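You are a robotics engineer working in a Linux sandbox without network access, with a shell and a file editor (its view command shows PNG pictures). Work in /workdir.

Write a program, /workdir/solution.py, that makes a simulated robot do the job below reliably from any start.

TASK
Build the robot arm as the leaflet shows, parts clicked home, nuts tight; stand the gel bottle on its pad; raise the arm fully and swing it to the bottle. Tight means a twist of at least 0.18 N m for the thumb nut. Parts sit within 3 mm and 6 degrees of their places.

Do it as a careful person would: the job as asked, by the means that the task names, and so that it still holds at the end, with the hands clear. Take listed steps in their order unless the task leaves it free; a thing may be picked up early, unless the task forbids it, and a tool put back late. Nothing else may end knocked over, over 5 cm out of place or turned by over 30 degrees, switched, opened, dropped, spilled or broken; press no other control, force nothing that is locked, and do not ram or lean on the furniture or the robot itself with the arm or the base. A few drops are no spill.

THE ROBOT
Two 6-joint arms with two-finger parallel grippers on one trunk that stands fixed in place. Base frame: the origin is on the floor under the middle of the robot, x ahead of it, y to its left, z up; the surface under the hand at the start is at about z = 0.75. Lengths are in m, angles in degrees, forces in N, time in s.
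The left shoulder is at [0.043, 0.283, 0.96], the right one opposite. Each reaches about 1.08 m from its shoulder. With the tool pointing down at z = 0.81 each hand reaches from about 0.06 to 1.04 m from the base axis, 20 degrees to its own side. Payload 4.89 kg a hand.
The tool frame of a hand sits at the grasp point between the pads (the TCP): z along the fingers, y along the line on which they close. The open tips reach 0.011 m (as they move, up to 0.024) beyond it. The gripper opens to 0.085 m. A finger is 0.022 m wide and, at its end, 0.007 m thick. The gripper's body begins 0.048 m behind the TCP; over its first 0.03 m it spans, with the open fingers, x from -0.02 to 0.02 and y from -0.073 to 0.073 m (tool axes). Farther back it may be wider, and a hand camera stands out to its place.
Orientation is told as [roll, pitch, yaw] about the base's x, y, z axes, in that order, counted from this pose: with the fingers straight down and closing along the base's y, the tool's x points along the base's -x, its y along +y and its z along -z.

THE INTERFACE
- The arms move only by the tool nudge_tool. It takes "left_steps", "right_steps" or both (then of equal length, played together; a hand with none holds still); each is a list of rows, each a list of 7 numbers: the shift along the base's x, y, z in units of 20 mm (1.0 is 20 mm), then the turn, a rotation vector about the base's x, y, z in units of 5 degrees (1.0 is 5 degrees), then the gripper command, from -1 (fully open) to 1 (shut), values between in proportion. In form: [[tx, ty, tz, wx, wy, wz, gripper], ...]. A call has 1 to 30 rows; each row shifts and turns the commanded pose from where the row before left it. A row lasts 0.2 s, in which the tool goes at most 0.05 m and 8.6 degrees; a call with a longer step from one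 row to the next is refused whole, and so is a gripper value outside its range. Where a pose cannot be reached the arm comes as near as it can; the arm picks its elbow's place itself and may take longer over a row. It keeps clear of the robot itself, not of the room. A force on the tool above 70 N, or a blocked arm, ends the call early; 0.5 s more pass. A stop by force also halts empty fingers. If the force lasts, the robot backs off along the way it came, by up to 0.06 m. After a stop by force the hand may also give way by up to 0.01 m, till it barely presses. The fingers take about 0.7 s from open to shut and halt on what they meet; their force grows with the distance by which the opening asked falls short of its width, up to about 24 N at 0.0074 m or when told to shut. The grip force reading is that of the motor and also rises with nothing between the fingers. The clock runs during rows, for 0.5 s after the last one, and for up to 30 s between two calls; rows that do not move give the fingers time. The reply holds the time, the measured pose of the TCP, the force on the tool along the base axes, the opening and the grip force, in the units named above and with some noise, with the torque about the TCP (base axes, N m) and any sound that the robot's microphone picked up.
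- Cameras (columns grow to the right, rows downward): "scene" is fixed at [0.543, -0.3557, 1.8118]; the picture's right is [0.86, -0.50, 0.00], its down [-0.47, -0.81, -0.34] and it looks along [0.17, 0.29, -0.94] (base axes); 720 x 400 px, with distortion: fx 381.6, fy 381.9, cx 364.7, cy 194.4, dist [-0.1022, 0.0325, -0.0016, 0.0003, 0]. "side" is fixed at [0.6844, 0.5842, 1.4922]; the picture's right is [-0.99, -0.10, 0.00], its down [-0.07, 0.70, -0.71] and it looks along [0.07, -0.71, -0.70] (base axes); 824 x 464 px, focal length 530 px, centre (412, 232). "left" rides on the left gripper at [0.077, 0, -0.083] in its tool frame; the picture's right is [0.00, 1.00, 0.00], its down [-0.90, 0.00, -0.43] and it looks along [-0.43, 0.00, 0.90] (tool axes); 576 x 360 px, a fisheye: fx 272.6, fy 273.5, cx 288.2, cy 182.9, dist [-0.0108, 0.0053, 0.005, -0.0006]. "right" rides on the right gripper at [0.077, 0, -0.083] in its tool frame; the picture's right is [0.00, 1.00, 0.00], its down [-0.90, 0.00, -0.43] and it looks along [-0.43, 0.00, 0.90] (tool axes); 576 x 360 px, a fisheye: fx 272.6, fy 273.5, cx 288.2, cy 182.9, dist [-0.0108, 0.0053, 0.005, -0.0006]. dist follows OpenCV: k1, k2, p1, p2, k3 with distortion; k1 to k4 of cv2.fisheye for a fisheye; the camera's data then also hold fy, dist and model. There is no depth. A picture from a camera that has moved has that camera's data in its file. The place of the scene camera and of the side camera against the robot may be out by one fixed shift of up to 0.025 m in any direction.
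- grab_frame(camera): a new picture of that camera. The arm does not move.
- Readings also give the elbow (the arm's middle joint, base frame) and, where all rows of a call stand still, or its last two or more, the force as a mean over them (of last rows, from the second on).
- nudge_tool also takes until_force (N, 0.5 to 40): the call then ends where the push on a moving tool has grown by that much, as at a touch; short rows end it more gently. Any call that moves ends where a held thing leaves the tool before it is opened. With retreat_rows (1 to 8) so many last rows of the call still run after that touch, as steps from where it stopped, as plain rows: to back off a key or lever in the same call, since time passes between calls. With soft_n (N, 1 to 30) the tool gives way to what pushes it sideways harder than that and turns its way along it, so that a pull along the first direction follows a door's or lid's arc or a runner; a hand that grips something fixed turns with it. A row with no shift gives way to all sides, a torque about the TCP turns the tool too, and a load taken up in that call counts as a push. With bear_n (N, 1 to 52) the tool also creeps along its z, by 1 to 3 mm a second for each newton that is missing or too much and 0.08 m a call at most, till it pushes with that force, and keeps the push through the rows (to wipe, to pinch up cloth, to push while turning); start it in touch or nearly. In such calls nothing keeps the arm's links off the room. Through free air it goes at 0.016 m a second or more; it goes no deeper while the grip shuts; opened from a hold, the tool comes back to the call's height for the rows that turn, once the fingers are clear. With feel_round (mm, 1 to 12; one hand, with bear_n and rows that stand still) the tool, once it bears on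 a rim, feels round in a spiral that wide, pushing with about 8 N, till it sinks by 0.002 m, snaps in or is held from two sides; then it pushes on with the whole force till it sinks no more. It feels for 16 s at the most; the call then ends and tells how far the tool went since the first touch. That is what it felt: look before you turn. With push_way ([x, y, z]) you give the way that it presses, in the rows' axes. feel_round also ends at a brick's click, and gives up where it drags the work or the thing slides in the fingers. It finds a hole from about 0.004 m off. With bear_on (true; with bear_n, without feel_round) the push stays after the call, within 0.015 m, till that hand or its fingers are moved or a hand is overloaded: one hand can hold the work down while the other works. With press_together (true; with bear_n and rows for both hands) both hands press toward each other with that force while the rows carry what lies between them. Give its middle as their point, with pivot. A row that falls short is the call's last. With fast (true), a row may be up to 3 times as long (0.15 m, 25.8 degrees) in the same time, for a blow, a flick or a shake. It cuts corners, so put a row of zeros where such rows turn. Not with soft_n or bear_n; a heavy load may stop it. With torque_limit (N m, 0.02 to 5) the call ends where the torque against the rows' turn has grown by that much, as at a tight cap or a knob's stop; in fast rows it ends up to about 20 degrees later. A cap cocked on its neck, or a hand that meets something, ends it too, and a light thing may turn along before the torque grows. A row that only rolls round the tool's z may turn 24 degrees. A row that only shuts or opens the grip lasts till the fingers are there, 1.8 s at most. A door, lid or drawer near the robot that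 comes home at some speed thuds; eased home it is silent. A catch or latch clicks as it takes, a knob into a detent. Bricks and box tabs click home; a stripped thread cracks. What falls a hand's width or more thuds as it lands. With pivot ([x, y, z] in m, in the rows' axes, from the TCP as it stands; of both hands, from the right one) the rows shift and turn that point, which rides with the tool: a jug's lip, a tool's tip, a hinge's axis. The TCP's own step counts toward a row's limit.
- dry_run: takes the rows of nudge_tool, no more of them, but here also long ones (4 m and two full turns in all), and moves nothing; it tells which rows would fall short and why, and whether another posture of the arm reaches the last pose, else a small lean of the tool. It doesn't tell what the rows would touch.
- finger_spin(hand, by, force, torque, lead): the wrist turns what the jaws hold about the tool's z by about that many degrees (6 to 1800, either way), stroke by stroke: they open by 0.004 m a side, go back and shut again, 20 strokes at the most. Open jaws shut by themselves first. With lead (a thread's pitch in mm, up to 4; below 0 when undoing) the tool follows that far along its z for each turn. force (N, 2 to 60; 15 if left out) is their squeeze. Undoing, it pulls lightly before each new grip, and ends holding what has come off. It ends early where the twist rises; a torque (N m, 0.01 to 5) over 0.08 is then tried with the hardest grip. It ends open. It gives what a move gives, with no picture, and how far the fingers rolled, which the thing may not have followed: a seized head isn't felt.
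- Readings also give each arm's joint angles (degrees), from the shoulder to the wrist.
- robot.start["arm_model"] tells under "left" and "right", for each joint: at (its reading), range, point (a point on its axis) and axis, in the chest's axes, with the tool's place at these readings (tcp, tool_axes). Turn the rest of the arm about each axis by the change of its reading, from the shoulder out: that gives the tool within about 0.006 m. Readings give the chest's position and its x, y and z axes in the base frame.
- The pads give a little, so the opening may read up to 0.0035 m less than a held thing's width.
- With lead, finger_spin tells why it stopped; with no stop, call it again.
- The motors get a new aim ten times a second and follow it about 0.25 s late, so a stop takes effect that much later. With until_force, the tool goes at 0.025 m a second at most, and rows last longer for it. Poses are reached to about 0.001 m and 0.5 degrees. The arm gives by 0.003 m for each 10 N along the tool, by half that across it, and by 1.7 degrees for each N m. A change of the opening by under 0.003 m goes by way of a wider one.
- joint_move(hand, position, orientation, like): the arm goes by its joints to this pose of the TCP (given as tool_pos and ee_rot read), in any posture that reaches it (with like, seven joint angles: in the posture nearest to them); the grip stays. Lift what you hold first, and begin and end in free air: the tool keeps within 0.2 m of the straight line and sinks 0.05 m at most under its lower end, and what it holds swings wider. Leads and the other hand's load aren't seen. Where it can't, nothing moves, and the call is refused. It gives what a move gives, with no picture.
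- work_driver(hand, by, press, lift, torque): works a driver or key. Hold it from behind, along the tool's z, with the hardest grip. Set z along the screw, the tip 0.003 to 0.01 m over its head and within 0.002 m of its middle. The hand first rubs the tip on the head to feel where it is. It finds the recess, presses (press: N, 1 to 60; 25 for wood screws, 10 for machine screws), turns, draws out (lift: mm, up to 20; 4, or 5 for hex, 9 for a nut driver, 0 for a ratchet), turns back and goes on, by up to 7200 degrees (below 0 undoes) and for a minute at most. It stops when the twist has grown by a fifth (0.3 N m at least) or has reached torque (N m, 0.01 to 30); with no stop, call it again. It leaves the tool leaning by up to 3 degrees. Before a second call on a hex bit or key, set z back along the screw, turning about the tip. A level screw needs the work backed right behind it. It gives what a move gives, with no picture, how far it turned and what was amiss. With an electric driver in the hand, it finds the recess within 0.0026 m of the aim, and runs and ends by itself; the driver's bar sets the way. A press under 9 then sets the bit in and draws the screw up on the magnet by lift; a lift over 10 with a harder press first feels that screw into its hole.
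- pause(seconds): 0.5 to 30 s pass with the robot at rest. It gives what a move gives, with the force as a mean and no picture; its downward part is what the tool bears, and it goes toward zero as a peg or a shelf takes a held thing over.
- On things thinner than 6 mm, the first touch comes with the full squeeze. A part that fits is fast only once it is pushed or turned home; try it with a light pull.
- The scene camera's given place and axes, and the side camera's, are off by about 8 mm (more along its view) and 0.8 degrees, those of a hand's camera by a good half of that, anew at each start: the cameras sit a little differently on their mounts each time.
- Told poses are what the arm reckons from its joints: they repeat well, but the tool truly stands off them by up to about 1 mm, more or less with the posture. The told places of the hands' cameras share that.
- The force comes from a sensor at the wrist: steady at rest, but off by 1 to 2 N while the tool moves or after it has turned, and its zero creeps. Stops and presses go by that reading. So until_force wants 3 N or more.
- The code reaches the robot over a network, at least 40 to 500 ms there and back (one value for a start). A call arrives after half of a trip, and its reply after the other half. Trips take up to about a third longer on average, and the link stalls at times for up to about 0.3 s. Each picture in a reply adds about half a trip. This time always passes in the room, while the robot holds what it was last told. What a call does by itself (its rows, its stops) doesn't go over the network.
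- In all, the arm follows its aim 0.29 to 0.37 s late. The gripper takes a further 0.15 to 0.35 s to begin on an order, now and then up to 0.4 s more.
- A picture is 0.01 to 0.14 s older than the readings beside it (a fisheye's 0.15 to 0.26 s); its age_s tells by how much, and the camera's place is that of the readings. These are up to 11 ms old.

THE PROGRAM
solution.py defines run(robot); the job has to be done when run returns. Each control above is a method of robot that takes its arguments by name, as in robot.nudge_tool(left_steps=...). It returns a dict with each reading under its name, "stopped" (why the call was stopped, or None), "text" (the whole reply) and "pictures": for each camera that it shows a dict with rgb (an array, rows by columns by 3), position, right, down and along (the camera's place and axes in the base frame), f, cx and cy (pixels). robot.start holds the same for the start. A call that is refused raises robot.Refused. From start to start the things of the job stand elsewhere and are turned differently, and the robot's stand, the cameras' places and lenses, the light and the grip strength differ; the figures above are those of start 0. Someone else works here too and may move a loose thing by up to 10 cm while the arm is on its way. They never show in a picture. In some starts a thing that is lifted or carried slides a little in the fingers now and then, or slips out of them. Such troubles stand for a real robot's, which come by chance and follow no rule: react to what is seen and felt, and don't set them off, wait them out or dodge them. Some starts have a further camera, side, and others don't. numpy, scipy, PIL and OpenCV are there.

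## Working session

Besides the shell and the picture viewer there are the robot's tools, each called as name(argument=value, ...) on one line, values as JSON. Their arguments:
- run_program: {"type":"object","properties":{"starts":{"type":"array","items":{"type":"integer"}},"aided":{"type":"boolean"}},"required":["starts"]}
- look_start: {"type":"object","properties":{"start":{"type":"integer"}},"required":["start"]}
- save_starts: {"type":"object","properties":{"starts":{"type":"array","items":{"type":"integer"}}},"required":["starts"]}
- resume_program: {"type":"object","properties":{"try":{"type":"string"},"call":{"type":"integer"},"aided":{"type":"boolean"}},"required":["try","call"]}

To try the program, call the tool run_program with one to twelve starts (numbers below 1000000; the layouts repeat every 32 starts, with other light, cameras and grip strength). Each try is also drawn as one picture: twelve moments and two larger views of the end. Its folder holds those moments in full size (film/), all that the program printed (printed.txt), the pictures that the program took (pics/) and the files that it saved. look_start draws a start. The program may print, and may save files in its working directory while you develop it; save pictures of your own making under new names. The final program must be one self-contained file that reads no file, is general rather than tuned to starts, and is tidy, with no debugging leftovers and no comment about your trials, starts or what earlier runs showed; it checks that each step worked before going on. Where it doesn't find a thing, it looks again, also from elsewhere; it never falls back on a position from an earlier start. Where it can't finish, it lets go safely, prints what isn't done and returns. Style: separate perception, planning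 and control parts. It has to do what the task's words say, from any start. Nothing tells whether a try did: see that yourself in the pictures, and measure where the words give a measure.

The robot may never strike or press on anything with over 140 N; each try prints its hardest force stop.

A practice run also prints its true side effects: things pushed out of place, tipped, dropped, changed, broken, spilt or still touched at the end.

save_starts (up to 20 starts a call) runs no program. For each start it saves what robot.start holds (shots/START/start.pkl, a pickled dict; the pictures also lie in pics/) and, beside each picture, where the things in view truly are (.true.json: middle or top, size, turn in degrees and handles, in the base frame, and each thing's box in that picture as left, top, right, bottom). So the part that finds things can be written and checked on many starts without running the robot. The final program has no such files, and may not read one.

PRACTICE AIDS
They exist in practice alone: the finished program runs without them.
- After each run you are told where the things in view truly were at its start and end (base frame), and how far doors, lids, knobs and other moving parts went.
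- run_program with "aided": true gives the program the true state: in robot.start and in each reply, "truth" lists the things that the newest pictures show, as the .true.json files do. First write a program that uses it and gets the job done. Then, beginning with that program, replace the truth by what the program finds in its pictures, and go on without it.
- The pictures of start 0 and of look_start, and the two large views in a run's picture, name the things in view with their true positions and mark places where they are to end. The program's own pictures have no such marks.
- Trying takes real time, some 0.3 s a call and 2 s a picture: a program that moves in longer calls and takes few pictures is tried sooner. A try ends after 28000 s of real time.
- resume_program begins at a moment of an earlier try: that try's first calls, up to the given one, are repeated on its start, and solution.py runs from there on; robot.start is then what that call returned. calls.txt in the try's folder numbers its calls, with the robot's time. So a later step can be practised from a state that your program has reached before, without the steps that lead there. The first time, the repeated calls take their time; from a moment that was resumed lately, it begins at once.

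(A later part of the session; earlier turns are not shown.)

```bash
cd /workdir; cat dev/tracer.py
```

```text
"""dev wrapper: runs src with logging to log.txt and pickles of perception calls"""
import sys; sys.path.insert(0,'/workdir/dev')
import lib, copy, traceback, os
from lib import *
LOG=None; T0=time.time(); STATE=dict(calls=0,truth={},n=0,pic=0)
def log(*a):
    print(f'{STATE["calls"]:3d}',*a,file=LOG,flush=True)
def r(v,k=1): return '['+' '.join(f'{x+0:g}' for x in np.round(np.asarray(v,float),k))+']'
def pack(x):
    if isinstance(x,View): return ('view',dict(pic=x.pic,mount=x.camera.mount,cast=x.camera.cast,tool=x.tool,gap=x.gap,num=x.num))
    if isinstance(x,Part): return ('part',dict(kind=LEAFLET.index(x.kind),pose=x.pose.copy(),flat=x.flat,seat=x.seat,id=id(x)))
    if isinstance(x,Kind): return ('kind',LEAFLET.index(x))
    if isinstance(x,World): return ('world',dict(base=x.base,board=x.board,raised=x.raised,swung=x.swung,parts=[pack(p) for p in x.parts],clutter=None if x.clutter is None else (x.clutter-750).astype(np.uint8)))
    if isinstance(x,list): return ('list',[pack(v) for v in x])
    if isinstance(x,Arm): return ('arm',dict(x.__dict__))
    return ('raw',x)
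def record(name,describe):
    f=getattr(lib,name)
    def g(*a,**k):
        STATE['n']+=1; n=STATE['n']; packed=[pack(x) for x in a]
        pickle.dump((name,packed,k),open(f'rec/{n:03d}_{name}.pkl','wb'))
        before=[copy.copy(x) if isinstance(x,(Part,World)) else x for x in a]
        t=time.process_time(); out=f(*a,**k)
        log(f'#{n} {name}',describe(out,a,before),f'{time.process_time()-t:.0f}s' if time.process_time()-t>2 else '')
        return out
    setattr(lib,name,g)
def d_part(p): return f'{p.kind.name} {r(p.middle,0)} yaw {heading(p.pose):.0f} tilt {angle(p.pose[:3,2],Z):.0f}'+(' flat' if p.flat else '')
def d_plan(t,a,b):
    if t is None: return 'NONE'
    A,B=t.start@t.grasp,t.goal@t.grasp
    return f'{t.arm.side} w{t.width:.0f} lean {angle(A[:3,2],-Z):.0f}/{angle(B[:3,2],-Z):.0f} cost {t.cost:.1f} slack {t.arm.slack(A):.0f}/{t.arm.slack(B):.0f}'+(' seat '+r(t.seat[:3,3],0) if t.seat is not None else ' STOP '+r(t.goal[:3,3],0))
def d_base(o,a,b):
    return f'{o} {r(untwist(inv(b[0].base)@a[0].base)[[0,1,2,5]])} joints {a[0].raised:.1f} {a[0].swung:.1f}'
class Proxy:
    def __init__(self,robot): self.r=robot; self.start=robot.start; self.Refused=robot.Refused
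    def __getattr__(self,name):
        def f(**k):
            try: o=getattr(self.r,name)(**k)
            except self.r.Refused as e: log('REFUSED',name,e); raise
            STATE['calls']+=1
            extra=[l for l in o['text'].split('\n') if 'out of reach' in l or 'heard' in l or 'rolled' in l]
            if (o['stopped'] and 'force on the tool changed' not in o['stopped']) or extra: log('   !',(o['stopped'] or '')[:90],' | '.join(extra)[:170])
            if 'clock' in o: STATE['reply']=o
            return o
        return f
def install():
    vi=View.__init__
    def init(self,picture,camera,gap):
        vi(self,picture,camera,gap); STATE['pic']+=1; self.num=STATE['calls']; self.gap=gap
        self.pic={k:v for k,v in picture.items() if k!='rgb'}; self.pic['rgb']=f'rec/p{self.num}.png'; save(self.pic['rgb'],self.rgb)
    View.__init__=init
    record('examine',lambda o,a,b:f'{o} {d_part(a[0])} moved {np.linalg.norm(a[0].middle-b[0].middle):.1f} merit {a[0].merit:.2f}')
    record('correction',lambda o,a,b:'NONE' if o is None else r(np.r_[apply(o,a[0].middle)-a[0].middle,rotvec(o)]))
    record('fit_held',lambda o,a,b:f'{r(o.values)} support {o.support:.2f}')
    record('track_base',d_base); record('read_joints',d_base)
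    record('sight_seat',lambda o,a,b:r(untwist(inv(a[3].place(a[1]))@o)))
    record('misfit',lambda o,a,b:f'{o:.1f}')
    record('plan_transfer',d_plan)
    record('find_parts',lambda o,a,b:f'missing {[k.name for k in o]} '+'; '.join(f'{d_part(p)} {p.merit:.2f}' for p in a[2].parts[-(len(a[0])-len(o)):] if len(a[0])>len(o) and len(a[0])<13))
    cal=lib.calibrate
    def calibrate(c,v,b):
        o=cal(c,v,b); log('calibrate',r(untwist(c.mount),2),r(untwist(o.pose)),f'{o.support:.2f}'); return o
    lib.calibrate=calibrate
    def method(cls,name,before=None,after=None):
        f=getattr(cls,name)
        def g(self,*a,**k):
            if before: before(self,*a,**k)
            o=f(self,*a,**k)
            if after: after(o,self,*a,**k)
            return o
        setattr(cls,name,g)
    def rel(h,T): return r(np.r_[(h.pose-T)[:3,3],rotvec(h.pose@inv(T))])
    def feel(o,h,*g,**k): log('   feel',o,rel(h,g[-1]),'F',r(h.force))
    def press(o,h,f,w,**k): log('   press',f,k or '',rel(h,STATE['tool']),'F',r(h.force))
    method(Hand,'feel',after=feel); method(Hand,'press',after=press)
    method(Hand,'spin',after=lambda o,h,*a,**k:log('   spin',o,r((h.pose-STATE['tool'])[:3,3]),'F',r(h.force),f'roll {h.arm.roll(h.pose):.0f}'))
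    method(Hand,'grip',after=lambda o,h,g:g==0 and log(f'   grip {h.gap:.1f}'))
    method(Builder,'push_home',before=lambda b,h,k,T:(STATE.update(tool=T),log('   above',rel(h,T))))
    method(Builder,'fit',before=lambda b,k:(log(f'=== {k.name} t={time.time()-T0:.0f} clock={STATE["reply"]["clock"]:.0f}'),snapshot(b)))
    method(Builder,'pose_arm',before=lambda b,*a:(log('=== pose_arm',a),snapshot(b)))
    def pr(*a): log('SAY',*a); print(STATE['calls'],*a)
    lib.print=pr
def snapshot(b):
    pickle.dump(dict(world=pack(b.world),cams=[(h.camera.mount,h.camera.cast) for h in b.rig.hands],openings=[h.opening for h in b.rig.hands]),open(f'rec/state{STATE["calls"]}.pkl','wb'))
def unpack(x,run,parts):
    t,v=x
    if t=='view':
        pic=dict(v['pic']); pic['rgb']=cv2.imread(f'{run}/{pic["rgb"]}')[...,::-1].copy()
        w=View(pic,Camera(v['mount'],v['cast']),v['gap']); w.num=v['num']; return w
    if t=='part': return parts.setdefault(v['id'],Part(LEAFLET[v['kind']],v['pose'],v['flat'],0,v['seat']))
    if t=='kind': return LEAFLET[v]
    if t=='world':
        w=World(v['base'],v['board']); w.raised,w.swung=v['raised'],v['swung']; w.parts=[unpack(p,run,parts) for p in v['parts']]
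        w.clutter=None if v['clutter'] is None else v['clutter'].astype(np.float32)+750; return w
    if t=='list': return [unpack(p,run,parts) for p in v]
    if t=='arm': a=Arm.__new__(Arm); a.__dict__.update(v); return a
    return v
def rundir(run): return glob.glob(f'/workdir/runs/{run}*')[0]
def load(run,n):
    run=rundir(run); name,packed,k=pickle.load(open(glob.glob(f'{run}/rec/{n:03d}_*.pkl')[0],'rb')); parts={}
    return [unpack(x,run,parts) for x in packed]
def main(robot,resume=None):
    global LOG
    os.makedirs('rec',exist_ok=True); LOG=open('log.txt','w'); install(); STATE['reply']=robot.start
    if resume:
        run,call=resume; st=pickle.load(open(f'{rundir(run)}/rec/state{call}.pkl','rb')); STATE['calls']=call
        steps=Builder.steps
        def later(b):
            b.rig.world=unpack(st['world'],None,{})
            for h,c,o in zip(b.rig.hands,st['cams'],st['openings']): h.camera.mount,h.camera.cast=c; h.opening=o
            s=steps(b); done=sum(p.seated for p in b.world.parts); idx=[i for i,x in enumerate(s) if x[0].startswith('fit')]
            return s[idx[done-1]+1 if done else 1:]
        Builder.steps=later
    try: lib.run(Proxy(robot))
    except Exception: log(traceback.format_exc()); raise
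    log(f'END t={time.time()-T0:.0f} cpu={time.process_time():.0f} mem={__import__("resource").getrusage(0).ru_maxrss//1024}')
```

```bash
cd /workdir; cat src/10_geometry.py src/20_models.py
```

```text
import collections
import contextlib
import functools
import itertools
from dataclasses import dataclass, field

import cv2
import numpy as np
from scipy import ndimage
from scipy.spatial.transform import Rotation

# --------------------------------------------------------------------------------------
# Geometry. Lengths are in mm, angles in degrees, poses are 4 x 4 matrices.
# --------------------------------------------------------------------------------------

X, Y, Z = np.eye(3)


def unit(v):
    v = np.asarray(v, float)
    return v / (np.linalg.norm(v, axis=-1, keepdims=True) + 1e-12)


def dot(u, v):
    return np.sum(u * v, -1)


def pose(rot=np.eye(3), at=(0, 0, 0)):
    T = np.eye(4)
    T[:3, :3], T[:3, 3] = rot, at
    return T


def shift(x, y=None, z=None):
    return pose(at=x if y is None else (x, y, z))


def turn(axis, degrees=1.0, about=(0, 0, 0)):
    rot = cv2.Rodrigues(np.radians(np.asarray(axis, float) * degrees))[0]
    return pose(rot, about - rot @ np.asarray(about, float))


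def twists(steps):
    """The poses for many steps of three shifts and a rotation vector."""
    moves = np.tile(np.eye(4), (len(steps), 1, 1))
    moves[:, :3, :3] = Rotation.from_rotvec(steps[:, 3:], degrees=True).as_matrix()
    moves[:, :3, 3] = steps[:, :3]
    return moves


def swivel(u, v):
    """The shortest turn that takes the direction u to v."""
    axis = np.cross(unit(u), unit(v))
    if np.linalg.norm(axis) < 1e-6:
        axis = np.cross(u, np.roll(u, 1) * [1, 2, 3])
    return turn(unit(axis), angle(u, v))


def inv(T):
    return pose(T[:3, :3].T, -T[:3, :3].T @ T[:3, 3])


def apply(T, points):
    return np.asarray(points, float) @ T[:3, :3].T + T[:3, 3]


def rotvec(T):
    return Rotation.from_matrix(T[:3, :3]).as_rotvec(degrees=True)


def angle(u, v):
    return float(np.degrees(np.arccos(np.clip(unit(u) @ unit(v), -1, 1))))


def heading(T):
    return float(np.degrees(np.arctan2(T[1, 0], T[0, 0])))


def twist(step):
    """The pose for three shifts and a rotation vector."""
    return pose(cv2.Rodrigues(np.radians(step[3:]))[0], step[:3])


def untwist(T):
    return np.r_[T[:3, 3], rotvec(T)]


def blend(A, B, share):
    """The pose that lies this share of the way from A to B."""
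    rot = turn(rotvec(B @ inv(A)), share)[:3, :3] @ A[:3, :3]
    return pose(rot, A[:3, 3] + share * (B[:3, 3] - A[:3, 3]))


class Solid:
    """A convex prism: a counter-clockwise outline drawn out along z from low to high.

    sharp: how much its edges count in a picture. contrast: how strongly they show.
    """

    def __init__(self, outline, low, high, paint, frame=np.eye(4), smooth=False, sharp=1.0,
                 contrast=1.0):
        self.outline, self.low, self.high = np.asarray(outline, float), low, high
        self.paint, self.frame, self.smooth = paint, frame, smooth
        self.sharp, self.contrast = sharp, contrast
        self.runs = np.roll(self.outline, -1, 0) - self.outline
        self.sides = unit(np.cross(np.c_[self.runs, np.zeros(len(self.runs))], Z))
        normals = np.vstack([self.sides, Z, -Z]) @ frame[:3, :3].T
        offsets = np.r_[np.sum(self.sides[:, :2] * self.outline, 1), high, -low]
        self.planes = np.c_[normals, offsets + normals @ frame[:3, 3]]
        self.corners = apply(frame, [[*p, z] for p in self.outline for z in (low, high)])

    def moved(self, T):
        return Solid(self.outline, self.low, self.high, self.paint, T @ self.frame,
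                     self.smooth, self.sharp, self.contrast)

    def edges(self, spacing):
        """Rows of point, direction, the two faces' normals and whether the faces blend."""
        rows = []
        for i, (p, run, side) in enumerate(zip(self.outline, self.runs, self.sides)):
            along = unit([*run, 0])
            for s in _spread(np.linalg.norm(run), spacing, 0 if self.smooth else 1):
                rows.append([*(p + along[:2] * s), self.high, *along, *side, *Z, 0])
                if self.high - self.low > 0.5:
                    rows.append([*(p + along[:2] * s), self.low, *along, *side, *-Z, 0])
            if self.high - self.low > 2.5:
                for s in _spread(self.high - self.low, spacing, 1):
                    rows.append([*p, self.low + s, *Z, *side, *self.sides[i - 1], self.smooth])
        rows = np.array(rows)
        rows[:, :12] = (rows[:, :12].reshape(-1, 3) @ self.frame[:3, :3].T).reshape(-1, 12)
        rows[:, :3] += self.frame[:3, 3]
        return rows

    def patches(self, spacing):
        """Rows of point, normal and area that tile the surface."""
        rows = []
        lengths = np.linalg.norm(self.runs, axis=1)
        ends = np.cumsum(lengths)
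        heights = _spread(self.high - self.low, spacing)
        if self.smooth:
            walk = _spread(ends[-1], min(spacing, ends[-1] / 6))
            walk = [(s, ends[-1] / len(walk)) for s in walk]
        else:
            walk = [(end - s, length / len(_spread(length, spacing)))
                    for end, length in zip(ends, lengths) for s in _spread(length, spacing)]
        for s, width in walk:
            i = np.searchsorted(ends, s)
            p = self.outline[i] + self.runs[i] * (1 - (ends[i] - s) / lengths[i])
            area = width * (self.high - self.low) / len(heights)
            rows += [[*p, self.low + h, *self.sides[i], area] for h in heights]
        low, high = self.outline.min(0), self.outline.max(0)
        grid = low + np.array(list(itertools.product(*[_spread(d, spacing) for d in high - low])))
        grid = grid[np.all(grid @ self.sides[:, :2].T
                           <= np.sum(self.sides[:, :2] * self.outline, 1) + 1e-6, 1)]
        area = cv2.contourArea(self.outline.astype(np.float32)) / max(len(grid), 1)
        rows += [[*p, z, *n, area] for p in grid for z, n in ((self.high, Z), (self.low, -Z))]
        rows = np.array(rows)
        rows[:, :3] = apply(self.frame, rows[:, :3])
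        rows[:, 3:6] = rows[:, 3:6] @ self.frame[:3, :3].T
        return rows


def _tagged(rows, *values):
    return np.c_[rows, np.tile(values, (len(rows), 1))]


def _spread(length, spacing, margin=0.0):
    margin = min(margin, length / 4)
    count = max(1, round((length - 2 * margin) / spacing))
    return margin + (np.arange(count) + 0.5) * (length - 2 * margin) / count


def box(xs, ys, zs, paint, **more):
    (x0, x1), (y0, y1), (z0, z1) = [(-s / 2, s / 2) if np.isscalar(s) else sorted(s)
                                    for s in (xs, ys, zs)]
    return Solid([(x0, y0), (x1, y0), (x1, y1), (x0, y1)], z0, z1, paint, **more)


def rod(centre, diameter, zs, paint, **more):
    count = 12 if diameter < 8 else 24 if diameter < 40 else 64
    a = (np.arange(count) + 0.5) * 2 * np.pi / count
    outline = np.asarray(centre) + diameter / 2 * np.c_[np.cos(a), np.sin(a)]
    return Solid(outline, min(zs), max(zs), paint, smooth=True, **more)


def _sphere(count):
    z, around = 1 - (2 * np.arange(count) + 1) / count, np.arange(count) * 2.39996
    return np.c_[np.sqrt(1 - z * z)[:, None] * np.c_[np.cos(around), np.sin(around)], z]


SIGHTS = _sphere(200)


class Shape:
    """A rigid thing made of solids."""

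    def __init__(self, solids, edge_spacing=2.0, patch_spacing=4.0):
        self.solids = solids
        self.edge_spacing, self.patch_spacing = edge_spacing, patch_spacing
        self.planes = np.vstack([s.planes for s in solids]).astype(np.float32)
        self.firsts = np.cumsum([0] + [len(s.planes) for s in solids[:-1]])
        self.corners = np.vstack([s.corners for s in solids])
        self.low, self.high = self.corners.min(0), self.corners.max(0)
        self.middle = (self.low + self.high) / 2
        self.radius = np.linalg.norm(self.corners - self.middle, axis=1).max()

    def edges(self):
        """As Solid.edges, with the solid's sharpness and contrast in further columns."""
        rows = np.vstack([_tagged(s.edges(self.edge_spacing), s.sharp, s.contrast)
                          for s in self.solids if s.sharp])
        return rows[self.distance(rows[:, :3]) > -0.3]

    def patches(self):
        """As Solid.patches, the bare ones alone, with the solid's number in a further column."""
        rows = np.vstack([_tagged(s.patches(self.patch_spacing), i)
                          for i, s in enumerate(self.solids)])
        broad = Shape([s for s in self.solids if np.ptp(s.outline, axis=0).max() > 6])
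        return rows[(broad.distance(rows[:, :3] + 0.03 * rows[:, 3:6]) > 0) & (rows[:, 6] > 2)]

    def contour(self, eye):
        """The edges that show from there: points and directions, weights and contrasts."""
        rows = self.edges
        to_eye = unit(eye - rows[:, :3])
        first, second = (np.sum(rows[:, i:i + 3] * to_eye, 1) > 0 for i in (6, 9))
        rim, crease = first != second, first & second & (rows[:, 12] == 0)
        keep = (rim | crease) & (np.abs(np.sum(rows[:, 3:6] * to_eye, 1)) < 0.94)
        keep[keep] = ~self.hides(rows[keep, :3], eye)
        return rows[keep, :6], np.where(rim[keep], 1.0, 0.35) * rows[keep, 13], rows[keep, 14]

    def contours(self):
        """For each of the SIGHTS, 80 rows of point, direction and the length that it stands for."""
        table = []
        for sight in SIGHTS:
            rows, trust, _ = self.contour(self.middle + 300 * sight)
            sums = np.cumsum(trust)
            rows = rows[np.searchsorted(sums, (np.arange(80) + 0.5) / 80 * sums[-1])]
            table.append(np.c_[rows, np.full(80, sums[-1] * self.edge_spacing / 80)])
        return np.array(table, np.float32)

    def distance(self, points):
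        """How far points lie outside (near corners a little less); negative inside."""
        heights = self.planes[:, :3] @ np.asarray(points, np.float32).T - self.planes[:, 3:]
        return np.maximum.reduceat(heights, self.firsts).min(0)

    def hides(self, points, eye, grown=-0.15):
        """Which points have this shape, grown by so much, between them and the eye."""
        start = (self.planes[:, :3] @ eye - self.planes[:, 3] - grown).astype(np.float32)[:, None]
        rate = self.planes[:, :3] @ (points - eye).T.astype(np.float32)
        rate[np.abs(rate) < 1e-6] = 1e-6
        at = -start / rate
        enters = np.maximum.reduceat(np.where(rate < 0, at, 0), self.firsts)
        leaves = np.minimum.reduceat(np.where(rate > 0, at, 1), self.firsts)
        return np.any(np.maximum(enters, 0) < np.minimum(leaves, 1), 0)


# --------------------------------------------------------------------------------------
# What is known beforehand: the kit's shapes, the leaflet's places and the gripper.
# A part's frame lies under its middle and is parallel to the base's once it is fitted.
# --------------------------------------------------------------------------------------

TABLE = 750.0
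BOARD_TOP = 10.0
PLATE_TOP = 12.0
TURNTABLE_TOP = 22.0
ARM_TOP = 68.0
FOREARM_TOP = ARM_TOP + 12
BLOCK_TOP = FOREARM_TOP + 13
PIVOT = np.array([-100.0, 37.0, 60.0])
PAD = np.array([128.3, -64.5, PLATE_TOP])
STUDS, STUD_TOP = (-44.0, 8.0), 91.5
THREAD_PITCH = 0.7
RAISED, SWUNG = 25.0, 24.0

# A paint is a list of shades: weight, then mean and spread of the logarithmic colour
# (brightness, red over green, green over blue).
PAINTS = dict(
    cream=[(0.75, (5.0, 0.045, 0.075), (0.3, 0.04, 0.045)),
           (0.25, (4.55, 0.06, 0.1), (0.25, 0.03, 0.04))],
    plate=[(1, (4.19, -0.06, -0.1), (0.2, 0.035, 0.035))],
    mat=[(1, (4.55, -0.05, -0.085), (0.2, 0.035, 0.035))],
    wood=[(1, (4.6, 0.28, 0.42), (0.3, 0.06, 0.14))],
    teal=[(0.7, (4.1, -0.48, -0.1), (0.38, 0.17, 0.05)),
          (0.3, (3.2, -0.7, -0.12), (0.55, 0.22, 0.055))],
    letters=[(1, (5.0, -0.01, 0.04), (0.28, 0.08, 0.06))],
    orange=[(0.55, (4.27, 0.6, 0.38), (0.3, 0.1, 0.14)),
            (0.45, (3.95, 0.73, 0.55), (0.33, 0.07, 0.14))],
    red=[(0.6, (4.25, 0.85, -0.02), (0.3, 0.28, 0.12)),
         (0.4, (4.0, 1.22, 0.05), (0.32, 0.18, 0.06))],
    blue=[(0.65, (4.5, -0.38, -0.39), (0.27, 0.14, 0.07)),
          (0.35, (4.1, -0.55, -0.45), (0.33, 0.1, 0.05))],
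    brass=[(0.7, (4.25, 0.26, 0.92), (0.45, 0.08, 0.2)),
           (0.15, (3.4, 0.2, 0.95), (0.25, 0.06, 0.15)),
           (0.15, (3.3, 0.55, 1.7), (0.25, 0.06, 0.35))],
    black=[(0.8, (3.7, 0.01, -0.04), (0.35, 0.06, 0.06)),
           (0.2, (3.05, 0.02, -0.04), (0.3, 0.08, 0.09))],
    steel=[(0.85, (4.35, 0.03, 0.0), (0.4, 0.07, 0.07)),
           (0.15, (3.95, 0.2, 0.13), (0.25, 0.15, 0.14))],
    navy=[(0.7, (4.1, 0.09, -0.38), (0.33, 0.08, 0.14)),
          (0.3, (3.7, 0.0, -0.65), (0.45, 0.14, 0.2))],
    gel=[(1, (4.68, 0.0, 0.11), (0.25, 0.08, 0.11))])
GROUND_PAINTS = {"plate", "mat", "wood"}

ALONG_X = turn(Y, 90)
ALONG_Y = turn(X, 90)


def _plate_solids():
    solids = [box(338.5, 188.5, (0, PLATE_TOP), "plate", sharp=0.15),
              rod(PAD[:2], 56.7, (PLATE_TOP, PLATE_TOP + 0.1), "orange"),
              rod(PAD[:2], 48.5, (PLATE_TOP, PLATE_TOP + 0.2), "cream"),
              Solid([(34, -8.4), (37.1, -24.6), (50.3, -14.1)], 12, 12.1, "cream"),
              box((71.2, 84.8), (18.5, 55.5), (PLATE_TOP, 67.5), "teal"),
              box((71.2, 84.8), (18.5, 21.2), (67.5, 72), "teal", sharp=0.5),
              box((71.2, 84.8), (52.8, 55.5), (67.5, 72), "teal", sharp=0.5)]
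    for cell in (-117, -43):
        for x in (cell - 22, cell + 22):
            xs = (x - 2.8, x + 2.8)
            solids += [box(xs, (-74.6, -55.4), (PLATE_TOP, 15.5), None, sharp=0.5),
                       box(xs, (-77.2, -74.6), (PLATE_TOP, 25), None, sharp=0.5),
                       box(xs, (-55.4, -52.8), (PLATE_TOP, 25), None, sharp=0.5)]
        for x, paint in ((cell - 34.5, None), (cell + 34.7, "red")):
            solids.append(box((x - 1.1, x + 1.1), (-70.8, -59.2), (PLATE_TOP, 27), paint))
    return solids


def _turntable_solids():
    cheek = [(-26, 21), (26, 21), (18, 64), (14, 72), (8, 76), (-8, 76), (-14, 72), (-18, 64)]
    across = shift(*PIVOT[:2], 0) @ ALONG_Y
    solids = [rod(PIVOT[:2], 111.5, (PLATE_TOP, 21.2), "teal")]
    for s in (-1, 1):
        solids += [Solid(cheek, *sorted((s * 16.8, s * 22.4)), "teal", across, sharp=0.4),
                   rod((0, PIVOT[2]), 15.7, (s * 22.4, s * 24.6), None, frame=across),
                   rod((PIVOT[0] + 9 * s, 77.5), 5.2, (21.2, 29), "cream")]
    return solids


def _upper_arm_solids():
    y = PIVOT[1]
    solids = [box((-155.3, 21.5), (y - 15.8, y + 15.8), (53, ARM_TOP - 0.4), "cream")]
    solids += [rod((x, y), 5, (ARM_TOP - 0.4, 75.5), "cream", sharp=0.3) for x in (-148.5, -134.5)]
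    solids += [rod((x, y), 5.5, (ARM_TOP - 0.4, STUD_TOP), None) for x in STUDS]
    solids += [box((-73.9, 16.5), (57.8, 62.2), (s * 15.7, s * 15.9), "orange",
                   frame=shift(0, y, 0) @ ALONG_Y) for s in (-1, 1)]
    return solids


def _board_solids():
    solids = [box(560, 300, (0, BOARD_TOP), "mat")]
    solids += [box((x - 5, x + 5), (-125, -85), (BOARD_TOP, 17), "wood") for x in (112, 232)]
    solids += [box((x - 4, x + 4), (y - 2, y + 2), (BOARD_TOP, 15), "wood")
               for x in (-247, -203, -157, -113) for y in (-114.5, -95.5)]
    return solids


PLATE, TURNTABLE, UPPER_ARM = _plate_solids(), _turntable_solids(), _upper_arm_solids()
BASE = Shape(PLATE + TURNTABLE + UPPER_ARM, 3.0, 12.0)
BOARD = Shape(_board_solids(), 8.0, 25.0)


def swing_pose(swung):
    return turn(Z, -swung, PIVOT)


def arm_pose(raised, swung):
    return swing_pose(swung) @ turn(Y, -raised, PIVOT)


def tip_reach(gap):
    """How far the fingertips stand out beyond the TCP at this opening."""
    return np.sqrt(57.5 ** 2 - (gap / 2 - 5.5) ** 2) - 33


@functools.lru_cache(None)
def gripper_shape(gap):
    """The hand in its tool frame. The first two solids are the pads."""
    half, tip = gap / 2 + 0.35, tip_reach(gap) - 0.2
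    sideways = pose(np.array([Y, Z, X]).T)

    def bar(start, end, width, depth):
        run = unit(np.subtract(end, start)) * width / 2
        side = np.array([-run[1], run[0]])
        ends = [start - side - run / 2, end - side + run / 2, end + run,
                end + side + run / 2, start + side - run / 2]
        return Solid(ends, -depth / 2, depth / 2, None, sideways, sharp=0)

    crank = np.radians(39 - 46 * gap / 85)
    knee = np.array([30.6 + 31.7 * np.cos(crank), -83.5 + 31.7 * np.sin(crank)])
    joint, knuckle = np.array([half + 7, tip - 44]), np.array([half + 25.5, tip - 50])
    pad = [(-11, 37.5), (-11, 3), (-8, 0), (8, 0), (11, 3), (11, 37.5)]
    finger = [Solid(pad, half, half + 6.6, None, shift(0, 0, tip) @ turn(X, -90)),
              box(14, (half + 6.6, half + 13), (tip - 38, tip - 6.5), None, sharp=0),
              bar(np.array([13.2, -77.5]), joint, 13, 35), bar(joint, knuckle, 13, 22),
              bar(knee, knuckle, 13, 28), bar(np.array([30.6, -83.5]), knee, 14, 14)]
    solids = [s.moved(turn(Z, a)) for s in finger for a in (0, 180)]
    palm = [(-40, -85), (40, -85), (40, -75), (21, -44), (-21, -44), (-40, -75)]
    solids += [Solid(palm, -16, 16, None, sideways, sharp=0),
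               rod((0, 0), 78, (-150, -80), None, sharp=0)]
    return Shape(solids)


HAND_CAMERA = pose(np.array([Y, [-0.902, 0, -0.4317], [-0.4317, 0, 0.902]]).T, (77, 0, -83))


@functools.lru_cache(None)
def hand_points(gap):
    """Points on the hand: close-set ones on the fingers' ends, and wide-set ones on the rest."""
    solids = gripper_shape(gap).solids
    ends = [s.edges(5.0)[:, :3] for s in solids[:4]] + [s.corners for s in solids[:4]]
    housings = [box(30, 30, (-28, 1), None, frame=HAND_CAMERA),
                box((-60, -35), 50, (-125, -80), None), rod((0, 0), 82, (-200, -150), None)]
    rest = [s.corners for s in solids[4:-1] + housings[:2]]
    rest += [Shape(solids[4:] + housings, patch_spacing=18).patches[:, :3]]
    return _thinned(np.vstack(ends), 3.0), _thinned(np.vstack(rest), 9.0)


def _thinned(points, spacing):
    """The points, without those that lie close to one that stands out farther."""
    kept = np.empty((0, 3))
    for point in points[np.argsort(-np.linalg.norm(points - points.mean(0), axis=1))]:
        if np.all(np.linalg.norm(kept - point, axis=1) > spacing):
            kept = np.vstack([kept, point])
    return kept
```

```bash
cd /workdir; cat src/25_kinds.py src/30_camera.py src/35_colour.py
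```

```text
def _sockets(xs, z=0.0, diameter=5.5):
    return [rod((x, 0), diameter, (z - 0.05, z + 0.05), None, sharp=2) for x in xs]


def _cell_solids():
    axis = shift(0, 0, 9) @ ALONG_X
    return [rod((0, 0), 18, (-31.8, 20.2), "blue", frame=axis),
            rod((0, 0), 18, (20.2, 31.8), "red", frame=axis)]


def _cover_solids():
    """The cover, with the straight strokes of the word on its top."""
    top = (26.7, 26.8)
    stems = [(-65.1, -65.1, -13.2, 13), (-49, -49, 0.5, 8.5), (-41.5, -41.5, -5.5, 5.5),
             (-21, -21, -5.5, 5.5), (-7.3, -13.8, -13.2, 13), (-6, 0, -8, 8), (7.6, 1.6, -8, 8),
             (8.6, 15.2, -13.2, 13), (23.3, 23.3, -13.2, 13), (48.1, 48.1, -13.2, 13),
             (64.6, 64.6, 1.5, 8.5), (66, 59.5, -13.2, -3.3)]
    bars = [(-62.2, -52, 10.8), (-62.2, -52, -2), (-36, -26.5, 11.1), (-36, -26.5, -11.2),
            (26.2, 41, 10.8), (26.2, 40, 0), (26.2, 41.6, -11), (51, 62, 10.8), (51, 62, -1)]
    solids = [box(154.5, 32, (0, top[0]), "teal"), box(150, 27, (-0.1, 0), "teal", sharp=0.7)]
    solids += [Solid([(a - 2.8, low), (a + 2.8, low), (b + 2.8, high), (b - 2.8, high)], *top,
                     "letters", sharp=0.8) for a, b, low, high in stems]
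    return solids + [box((a, b), (y - 2.2, y + 2.2), top, "letters", sharp=0.8) for a, b, y in bars]


def _motor_solids(size, paint, can, height, sockets):
    return [box(*size[:2], (0, size[2]), paint),
            rod((0, 0), can, (size[2], height - 5), "steel", sharp=0.6),
            rod((0, 0), can - 2.4, (height - 5, height - 2), "black"),
            rod((0, 0), 5.4, (height - 2, height), "black", sharp=0.3),
            *_sockets((-sockets, sockets))]


def _block_solids():
    solids = [box(27.8, 57.6, (0, 12.8), "orange"), rod((0, 0), 13.6, (12.8, 16.3), "steel")]
    return solids + _sockets((-7, 7)) + [rod((x, y), 5, (12.8, 20.8), "orange", sharp=0.3)
                                         for x in (-7, 7) for y in (-22.5, 22.5)]


def _jaw_solids():
    return [box((-34.8, -7), 13, (0, 12.9), "cream"), box((-7, 17), 9.4, (0.5, 12.6), "cream"),
            box((17, 34.8), 11, (1, 12), "black"), *_sockets((-28, -14))]


def _forearm_solids():
    solids = [box(164.6, 27.8, (0, 11.5), "teal")]
    solids += _sockets((-66.5, -14.5)) + _sockets((-66.5, -14.5), 11.5)
    return solids + [rod((x, 0), 5, (11.5, 19.3), None, sharp=0.8, contrast=0.45)
                     for x in (18.5, 32.5, 60.5, 74.5)]


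def _nut_solids():
    return [rod((0, 0), 24.5, (4.8, 13.8), "black"), rod((0, 0), 13, (0, 4.8), "black", sharp=0.3),
            *(rod((0, 0), 5.4, (z - 0.05, z + 0.05), None, sharp=0.5) for z in (0, 13.8))]


def _bottle_solids():
    """The cap, the gel as it shows through the clear bottle, and the bottle's empty top."""
    a = (np.arange(32) + 0.5) * np.pi / 16
    ring = np.c_[np.cos(a), np.sin(a)]
    oval = np.sign(ring) * np.abs(ring) ** 0.8 * (18.1, 11.3)
    return [rod((0, 0), 22.6, (76.8, 102), "navy"),
            Solid(oval, 0, 63, "gel", smooth=True, sharp=0.5),
            Solid(oval, 63, 72, None, smooth=True, sharp=0)]


@dataclass(eq=False)
class Kind:
    """A kind of loose part. Its first solid has the paint by which it is sought.

    downs: the directions in its frame that can face the ground, the proper one first.
    holds: where fingers may take it, as a box's middle and size and the axes to close along.
    alike: how many turns about its z leave it the same.
    seats: its places in the base's frame.
    """
    name: str
    solids: list
    downs: list
    holds: list
    alike: int
    seats: list
    clicks: bool = True
    rolls: bool = False
    host: object = None

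    def __post_init__(self):
        size = np.ptp(np.vstack([s.corners for s in self.solids]), axis=0).max()
        self.shape = Shape(self.solids, 1.5, 6.0 if size < 120 else 8.5)
        self.symmetries = [turn(Z, a) for a in np.arange(self.alike) * 360 / self.alike]
        self.seats = [shift(seat) for seat in self.seats]

    def levelled(self, T):
        """The pose, turned about the middle till the nearest face to lie on is level."""
        down = max(self.downs, key=lambda d: -T[2, :3] @ d)
        middle = apply(T, self.shape.middle)
        return shift(middle) @ swivel(T[:3, :3] @ down, -Z) @ shift(-middle) @ T

    def unrolled(self, T):
        """For a part that is round about its x, the like pose whose y is level."""
        roll = np.degrees(np.arctan2(-T[2, 1], T[2, 2])) if self.rolls else 0
        return T @ turn(X, roll, self.shape.middle)

    def rest(self, down):
        """The pose in which it lies that way on z = 0 with its middle over the origin."""
        T = swivel(down, -Z)
        middle = apply(T, self.shape.middle)
        return shift(-middle[0], -middle[1], -apply(T, self.shape.corners)[:, 2].min()) @ T


LINE = PIVOT[1]
CELL = Kind("cell", _cell_solids(), [-Z],
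            [((0, 0, 9), (40, 18, 14), "y"), ((0, 0, 9), (63.6, 16, 16), "x")], 1,
            [(-117, -65, 15.5), (-43, -65, 15.5)], rolls=True)
COVER = Kind("battery cover", _cover_solids(), [-Z, Y, -Y, Z, X, -X],
             [((x, 0, 13.3), (44, 32, 26.7), "yz") for x in (0, -52, 52)], 1,
             [(-80, -65, PLATE_TOP)])
WEIGHT = Kind("counterweight", [box(25.6, 29.6, (0, 17.8), "brass"), *_sockets((-7, 7))],
              [-Z, Y, X, Z], [((0, 0, 8.9), (25.6, 29.6, 17.8), "xyz")], 2,
              [(-141.5, LINE, ARM_TOP)])
SHOULDER = Kind("shoulder motor", _motor_solids((35.7, 25.3, 44.2), "orange", 22.6, 75, 9),
                [-Z, Y, X], [((0, 0, z), (35.7, 25.6, 24), "xy") for z in (32, 20)], 2,
                [(PIVOT[0], 77.5, TURNTABLE_TOP)])
FOREARM = Kind("forearm", _forearm_solids(), [-Z, Y, -Y, unit([-8.3, 0, 98.3]), X, -X],
               [((x, 0, 5.7), (40, 27.8, 11.5), axes)
                for x, axes in ((0, "yz"), (-40, "yz"), (40, "y"))], 1,
               [(22.5, LINE, ARM_TOP)], clicks=False)
NUT = Kind("thumb nut", _nut_solids(), [-Z, X, Z], [((0, 0, 7.3), (16, 24.5, 13), "y")], 24,
           [(x, LINE, FOREARM_TOP) for x in STUDS], clicks=False)
BLOCK = Kind("gripper block", _block_solids(), [-Z, Y, X, Z],
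             [((0, 0, 6.4), (27.8, 57.6, 12.8), "xy")], 2, [(90, LINE, FOREARM_TOP)],
             host=FOREARM)
WRIST = Kind("wrist motor", _motor_solids((28, 21.7, 15.6), "cream", 16.5, 37.8, 7), [-Z, Y, X],
             [((0, 0, 7.7), (28, 22, 15.5), "xy")], 2, [(48, LINE, FOREARM_TOP)], host=FOREARM)
JAW = Kind("jaw", _jaw_solids(), [-Z, Y, -Y, Z],
           [((-21, 0, 6.4), (27.8, 13, 12.9), "yz"), ((0, 0, 6.4), (69.6, 11, 11), "x")], 1,
           [(111, LINE + y, BLOCK_TOP) for y in (-22.5, 22.5)], host=BLOCK)
BOTTLE = Kind("gel bottle", _bottle_solids(), [-Z, Y],
              [((0, 0, z), (36.5, 24.8, 30), "y") for z in (56, 40)], 2, [PAD], clicks=False)

LEAFLET = [CELL, CELL, COVER, WEIGHT, SHOULDER, FOREARM, NUT, NUT, BLOCK, WRIST, JAW, JAW, BOTTLE]


# --------------------------------------------------------------------------------------
# Perception: pictures
# --------------------------------------------------------------------------------------

@dataclass
class Camera:
    """How a camera differs from its description: its seat on the mount and its colour cast."""
    mount: np.ndarray = field(default_factory=lambda: np.eye(4))
    cast: np.ndarray = field(default_factory=lambda: np.zeros(3))


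class View:
    """One picture of a hand's camera, whose frame has x right, y down and z along."""

    def __init__(self, picture, camera, gap):
        u, _, vt = np.linalg.svd(np.array([picture[k] for k in ("right", "down", "along")]).T)
        self.told = pose(u @ vt, np.asarray(picture["position"]) * 1000)
        self.tool = self.told @ inv(HAND_CAMERA)
        self.camera, self.gripper = camera, gripper_shape(round(gap, 1))
        self.focal = np.array([picture["f"], picture["fy"]])
        self.centre = np.array([picture["cx"], picture["cy"]])
        self.dist = [float(k) for k in picture["dist"]]
        self.rgb = np.asarray(picture["rgb"])
        self.tone = cv2.GaussianBlur(np.sqrt(self.rgb.astype(np.float32) + 8) * 16, (0, 0), 0.6)
        self.remount()

    def remount(self):
        self.pose = self.told @ self.camera.mount

    @property
    def eye(self):
        return self.pose[:3, 3]

    def grain(self):
        """The picture's edges, softened, as the cosine and sine of twice their direction."""
        u, v = (cv2.Sobel(self.tone, cv2.CV_32F, i, 1 - i, scale=1 / 8) for i in (1, 0))
        energy = (u * u + v * v).mean(2)
        field = np.dstack([(v * v - u * u).mean(2), -2 * (u * v).mean(2)])
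        around = cv2.GaussianBlur(energy, (0, 0), 1.5)
        return cv2.GaussianBlur(field / (around + 12)[..., None], (0, 0), 0.8)

    def project(self, points):
        local = (points - self.eye.astype(points.dtype)) @ self.pose[:3, :3].astype(points.dtype)
        x, y, z = local[..., 0], local[..., 1], local[..., 2]
        r = np.sqrt(x * x + y * y) + 1e-9
        t = np.minimum(np.arctan2(r, z), 1.5)
        s, k = t * t, self.dist
        gain = t * (1 + s * (k[0] + s * (k[1] + s * (k[2] + s * k[3])))) / r
        (fx, fy), (cx, cy) = self.focal.tolist(), self.centre.tolist()
        return np.stack([x * gain * fx + cx, y * gain * fy + cy], -1)

    def within(self, pixels, margin=3):
        height, width = self.rgb.shape[:2]
        u, v = pixels[..., 0], pixels[..., 1]
        radius = np.hypot(u - self.centre[0], v - self.centre[1])
        return (v > margin) & (v < height - 1 - margin) & (radius < width / 2 - margin)

    def sees(self, points, screens=()):
        """Which points are in the picture and behind neither the gripper nor the screens."""
        seen = self.within(self.project(points))
        for shape, T, grown in [(self.gripper, self.tool, 0.5), *screens]:
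            back = inv(T)
            ahead, eye = apply(back, points[seen]), apply(back, self.eye)
            rays = unit(ahead - eye)
            near = np.linalg.norm(np.cross(shape.middle - eye, rays), axis=1) < shape.radius + 2
            if near.any():
                seen[np.flatnonzero(seen)[near]] = ~shape.hides(ahead[near], eye, grown)
        return seen

    def silhouette(self, solids, T, border=1):
        mask = np.zeros(self.rgb.shape[:2], np.uint8)
        for solid in solids:
            pixels = self.project(apply(T, solid.corners))
            cv2.fillConvexPoly(mask, cv2.convexHull(np.round(pixels).astype(np.int32)), 1)
        return cv2.dilate(mask, np.ones((2 * border + 1,) * 2, np.uint8)) > 0


def sample(image, pixels):
    """The image's values at a two-dimensional array of pixel places."""
    pixels = np.asarray(pixels, np.float32)
    return cv2.remap(image, pixels[..., 0], pixels[..., 1], cv2.INTER_LINEAR,
                     borderMode=cv2.BORDER_CONSTANT)


# --------------------------------------------------------------------------------------
# Perception: finding shapes by their paints
# --------------------------------------------------------------------------------------

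def log_colour(rgb):
    logs = np.log(cv2.GaussianBlur(rgb.astype(np.float32), (0, 0), 0.7) + 6)
    return logs @ np.array([[1 / 3, 1, 0], [1 / 3, -1, 1], [1 / 3, 0, -1]], np.float32)


def balance(camera, views):
    """Takes the camera's colour cast from the greys of the board and the base plate."""
    grid = np.mgrid[600:960:6, -460:220:6].reshape(2, -1).T
    points = np.c_[grid, np.full(len(grid), TABLE + PLATE_TOP)]
    colours = np.vstack([sample(log_colour(v.rgb), v.project(points)[None])[0][v.sees(points)]
                         for v in views])
    grey = seen = (np.array(PAINTS["mat"][0][1]) + PAINTS["plate"][0][1]) / 2
    for width in (0.12, 0.1, 0.08, 0.06, 0.05, 0.04, 0.04):
        weights = np.exp(-0.5 * np.sum((colours - seen)[:, 1:] ** 2, 1) / width ** 2)
        seen = weights @ colours / weights.sum()
    camera.cast = seen - grey


class Evidence:
    """How much each pixel of a view speaks for each paint; naught where it is accounted for.

    A colour is weighed against how common it is in the picture, away from the part sought.
    """

    def __init__(self, view, known=(), sought=None):
        self.view = view
        self.colour = log_colour(view.rgb) - view.camera.cast.astype(np.float32)
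        grid = np.indices(view.rgb.shape[:2]).transpose(1, 2, 0)[..., ::-1]
        self.open = view.within(grid) & ~view.silhouette(view.gripper.solids, view.tool, 3)
        widths, counts = np.array([0.12, 0.04, 0.04]), (32, 72, 64)
        bins = np.clip((self.colour - (2, -1.3, -0.9)) / widths, 0, np.subtract(counts, 1))
        bins = np.ravel_multi_index(tuple(bins.astype(int).transpose(2, 0, 1)), counts)
        around = self.open
        if sought:
            around = around & ~view.silhouette(sought.kind.solids, sought.pose, 14)
        share = np.bincount(bins[around], minlength=np.prod(counts)) / (around.sum() + 1)
        density = ndimage.gaussian_filter(share.reshape(counts), 0.8) / widths.prod()
        self._usual = np.log(density.astype(np.float32).ravel() + 0.05)[bins]
        self._odds = {}
        for shape, T in known:
            self.account_for(shape, T)

    def odds(self, paint):
        if paint not in self._odds:
            density = 1e-6
            for weight, mean, spread in PAINTS[paint]:
                spread = np.float32(spread)
                distance = np.square(self.colour - np.float32(mean)) @ spread ** -2
                density = density + np.exp(-0.5 * distance) * (weight / spread.prod() / 15.7)
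            usual = 0.5 if paint in GROUND_PAINTS else self._usual
            self._odds[paint] = np.clip(np.log(density) - usual, -2, 2.5)
        return self._odds[paint]

    def account_for(self, shape, T):
        """Takes out the pixels that show this thing, unless it serves as the ground."""
        for paint in {s.paint for s in shape.solids} - GROUND_PAINTS:
            mask = self.view.silhouette([s for s in shape.solids if s.paint == paint], T, 2)
            if paint and mask.any():
                matching = (self.odds(paint) > -1).astype(np.uint8)
                mask &= cv2.dilate(matching, np.ones((5, 5), np.uint8)) > 0
            self.open &= ~mask

    def map(self, paint):
        return self.odds(paint) * self.open


class Matcher:
    """Scores poses of a shape by how well its paints and its contour agree with the pictures."""

    def __init__(self, shape, evidences):
        self.shape, self.evidences = shape, evidences
        paints = np.array([str(s.paint) for s in shape.solids])[shape.patches[:, 7].astype(int)]
        self.groups = [(shape.patches[paints == paint].astype(np.float32),
                        [e.map(paint) for e in evidences])
                       for paint in sorted(set(paints) - {"None"})]

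    def _sights(self, poses, view):
        eyes = np.einsum("nji,nj->ni", poses[:, :3, :3], view.eye - poses[:, :3, 3])
        return unit(eyes - self.shape.middle).astype(np.float32)

    def paint_scores(self, poses):
        """The log odds of each pose, summed over the area that faces the cameras."""
        poses = np.asarray(poses, np.float32)
        total = np.zeros(len(poses))
        for patches, maps in self.groups:
            points = patches[:, :3] @ poses[:, :3, :3].transpose(0, 2, 1) + poses[:, None, :3, 3]
            for evidence, odds in zip(self.evidences, maps):
                facing = np.maximum(self._sights(poses, evidence.view) @ patches[:, 3:6].T, 0)
                total += (sample(odds, evidence.view.project(points)) * facing) @ patches[:, 6]
        return total

    def scores(self, poses):
        poses = np.asarray(poses, np.float32)
        total = self.paint_scores(poses)
        back, at = poses[:, :3, :3].transpose(0, 2, 1), poses[:, None, :3, 3]
        for view in (e.view for e in self.evidences):
            rows = self.shape.contours[np.argmax(self._sights(poses, view) @ SIGHTS.T, 1)]
            pixels = view.project(rows[..., :3] @ back + at)
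            u, v = (view.project((rows[..., :3] + rows[..., 3:6]) @ back + at) - pixels).T
            cosine, sine = sample(view.grain, pixels).T
            along = (cosine * (u * u - v * v) + sine * 2 * u * v) / (u * u + v * v + 1e-6)
            total += 20 * (along - 0.2).sum(0) * rows[:, 0, 6]
        return total

    def agreement(self, T):
        """The mean log odds over what is in view, and the share of the shape that this is."""
        seen = whole = 1e-6
        for patches, _ in self.groups:
            for evidence in self.evidences:
                sight = self._sights(T[None], evidence.view)[0]
                area = np.maximum(patches[:, 3:6] @ sight, 0) * patches[:, 6]
                pixels = evidence.view.project(apply(T, patches[None, :, :3]))
                seen += area @ sample(evidence.open.astype(np.float32), pixels)[0]
                whole += area.sum()
        return self.paint_scores([T])[0] / max(seen, 0.2 * whole), seen / whole

    def placings(self, T, place, corners, spacing):
        """T at all headings, shifted so that each point amid the corners comes to the place."""
        low, high = apply(T, corners).min(0), apply(T, corners).max(0)
        xs, ys = (low[i] + _spread(high[i] - low[i], spacing) for i in (0, 1))
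        anchored = np.array([shift(-x, -y, 0) @ T for x in xs for y in ys])
        turns = np.outer(np.arange(0, 360, min(15, 50 * spacing / self.shape.radius)), np.eye(6)[5])
        return (shift(*place[:2], 0) @ twists(turns)[:, None] @ anchored).reshape(-1, 4, 4)

    def evolve(self, poses, score, step, rounds, level=False, keep=12, brood=8):
        """The best poses that come of these by random steps, which move them by about step."""
        random = np.random.default_rng(0)
        half = (self.shape.high - self.shape.low) / 2
        spread = step * np.r_[1, 1, 1, np.degrees(1 / np.sqrt(half @ half - half ** 2))]
        spread *= [1, 1, 0, 0, 0, 1] if level else 1
        centre = shift(self.shape.middle)
        poses = np.asarray(poses)
        scores = score(poses)
        for shrink in np.geomspace(1, 0.2, rounds):
            best = np.argsort(-scores)[:keep]
            size = (len(best) * brood, 6)
            steps = random.normal(size=size) * (random.random(size) < 0.6) * spread * shrink
            young = np.repeat(poses[best], brood, 0) @ centre @ twists(steps) @ inv(centre)
            poses, scores = np.vstack([poses[best], young]), np.r_[scores[best], score(young)]
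        return poses[np.argmax(scores)]


def blobs(paint, evidences, region, heights, size, count):
    """The places in the region (x and y bounds) where the views agree most on this paint."""
    cell = 4.0
    xs, ys = (np.arange(*bounds, cell, dtype=np.float32) for bounds in region)
    maps = [np.dstack([e.map(paint), e.open]).astype(np.float32) for e in evidences]
    layers = []
    for z in heights:
        points = np.dstack([*np.meshgrid(xs, ys), np.full((len(ys), len(xs)), z, np.float32)])
        odds, seen = sum(sample(m, e.view.project(points))
                         for m, e in zip(maps, evidences)).transpose(2, 0, 1)
        spot, around = (cv2.GaussianBlur(odds / (seen + 0.5), (0, 0), width / cell)
                        for width in (size, 3 * size))
        layers.append(np.where(spot > -0.3, spot - 0.7 * around, 0))
    score, level = np.max(layers, 0), np.argmax(layers, 0)
    peaks = (score == ndimage.maximum_filter(score, int(6 * size / cell) | 1)) & (score > 0.1)
    peaks = sorted(np.argwhere(peaks).tolist(), key=lambda p: -score[p[0], p[1]])[:count]
    return [np.array([xs[j], ys[i], heights[level[i, j]]], float) for i, j in peaks]


def best_for(evidences, point, count):
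    """The evidences whose views show the point unhidden, the nearest first."""
    point = np.asarray(point, float)
    showing = [e for e in evidences if e.view.sees(point[None])[0]]
    return sorted(showing, key=lambda e: np.linalg.norm(e.view.eye - point))[:count]
```

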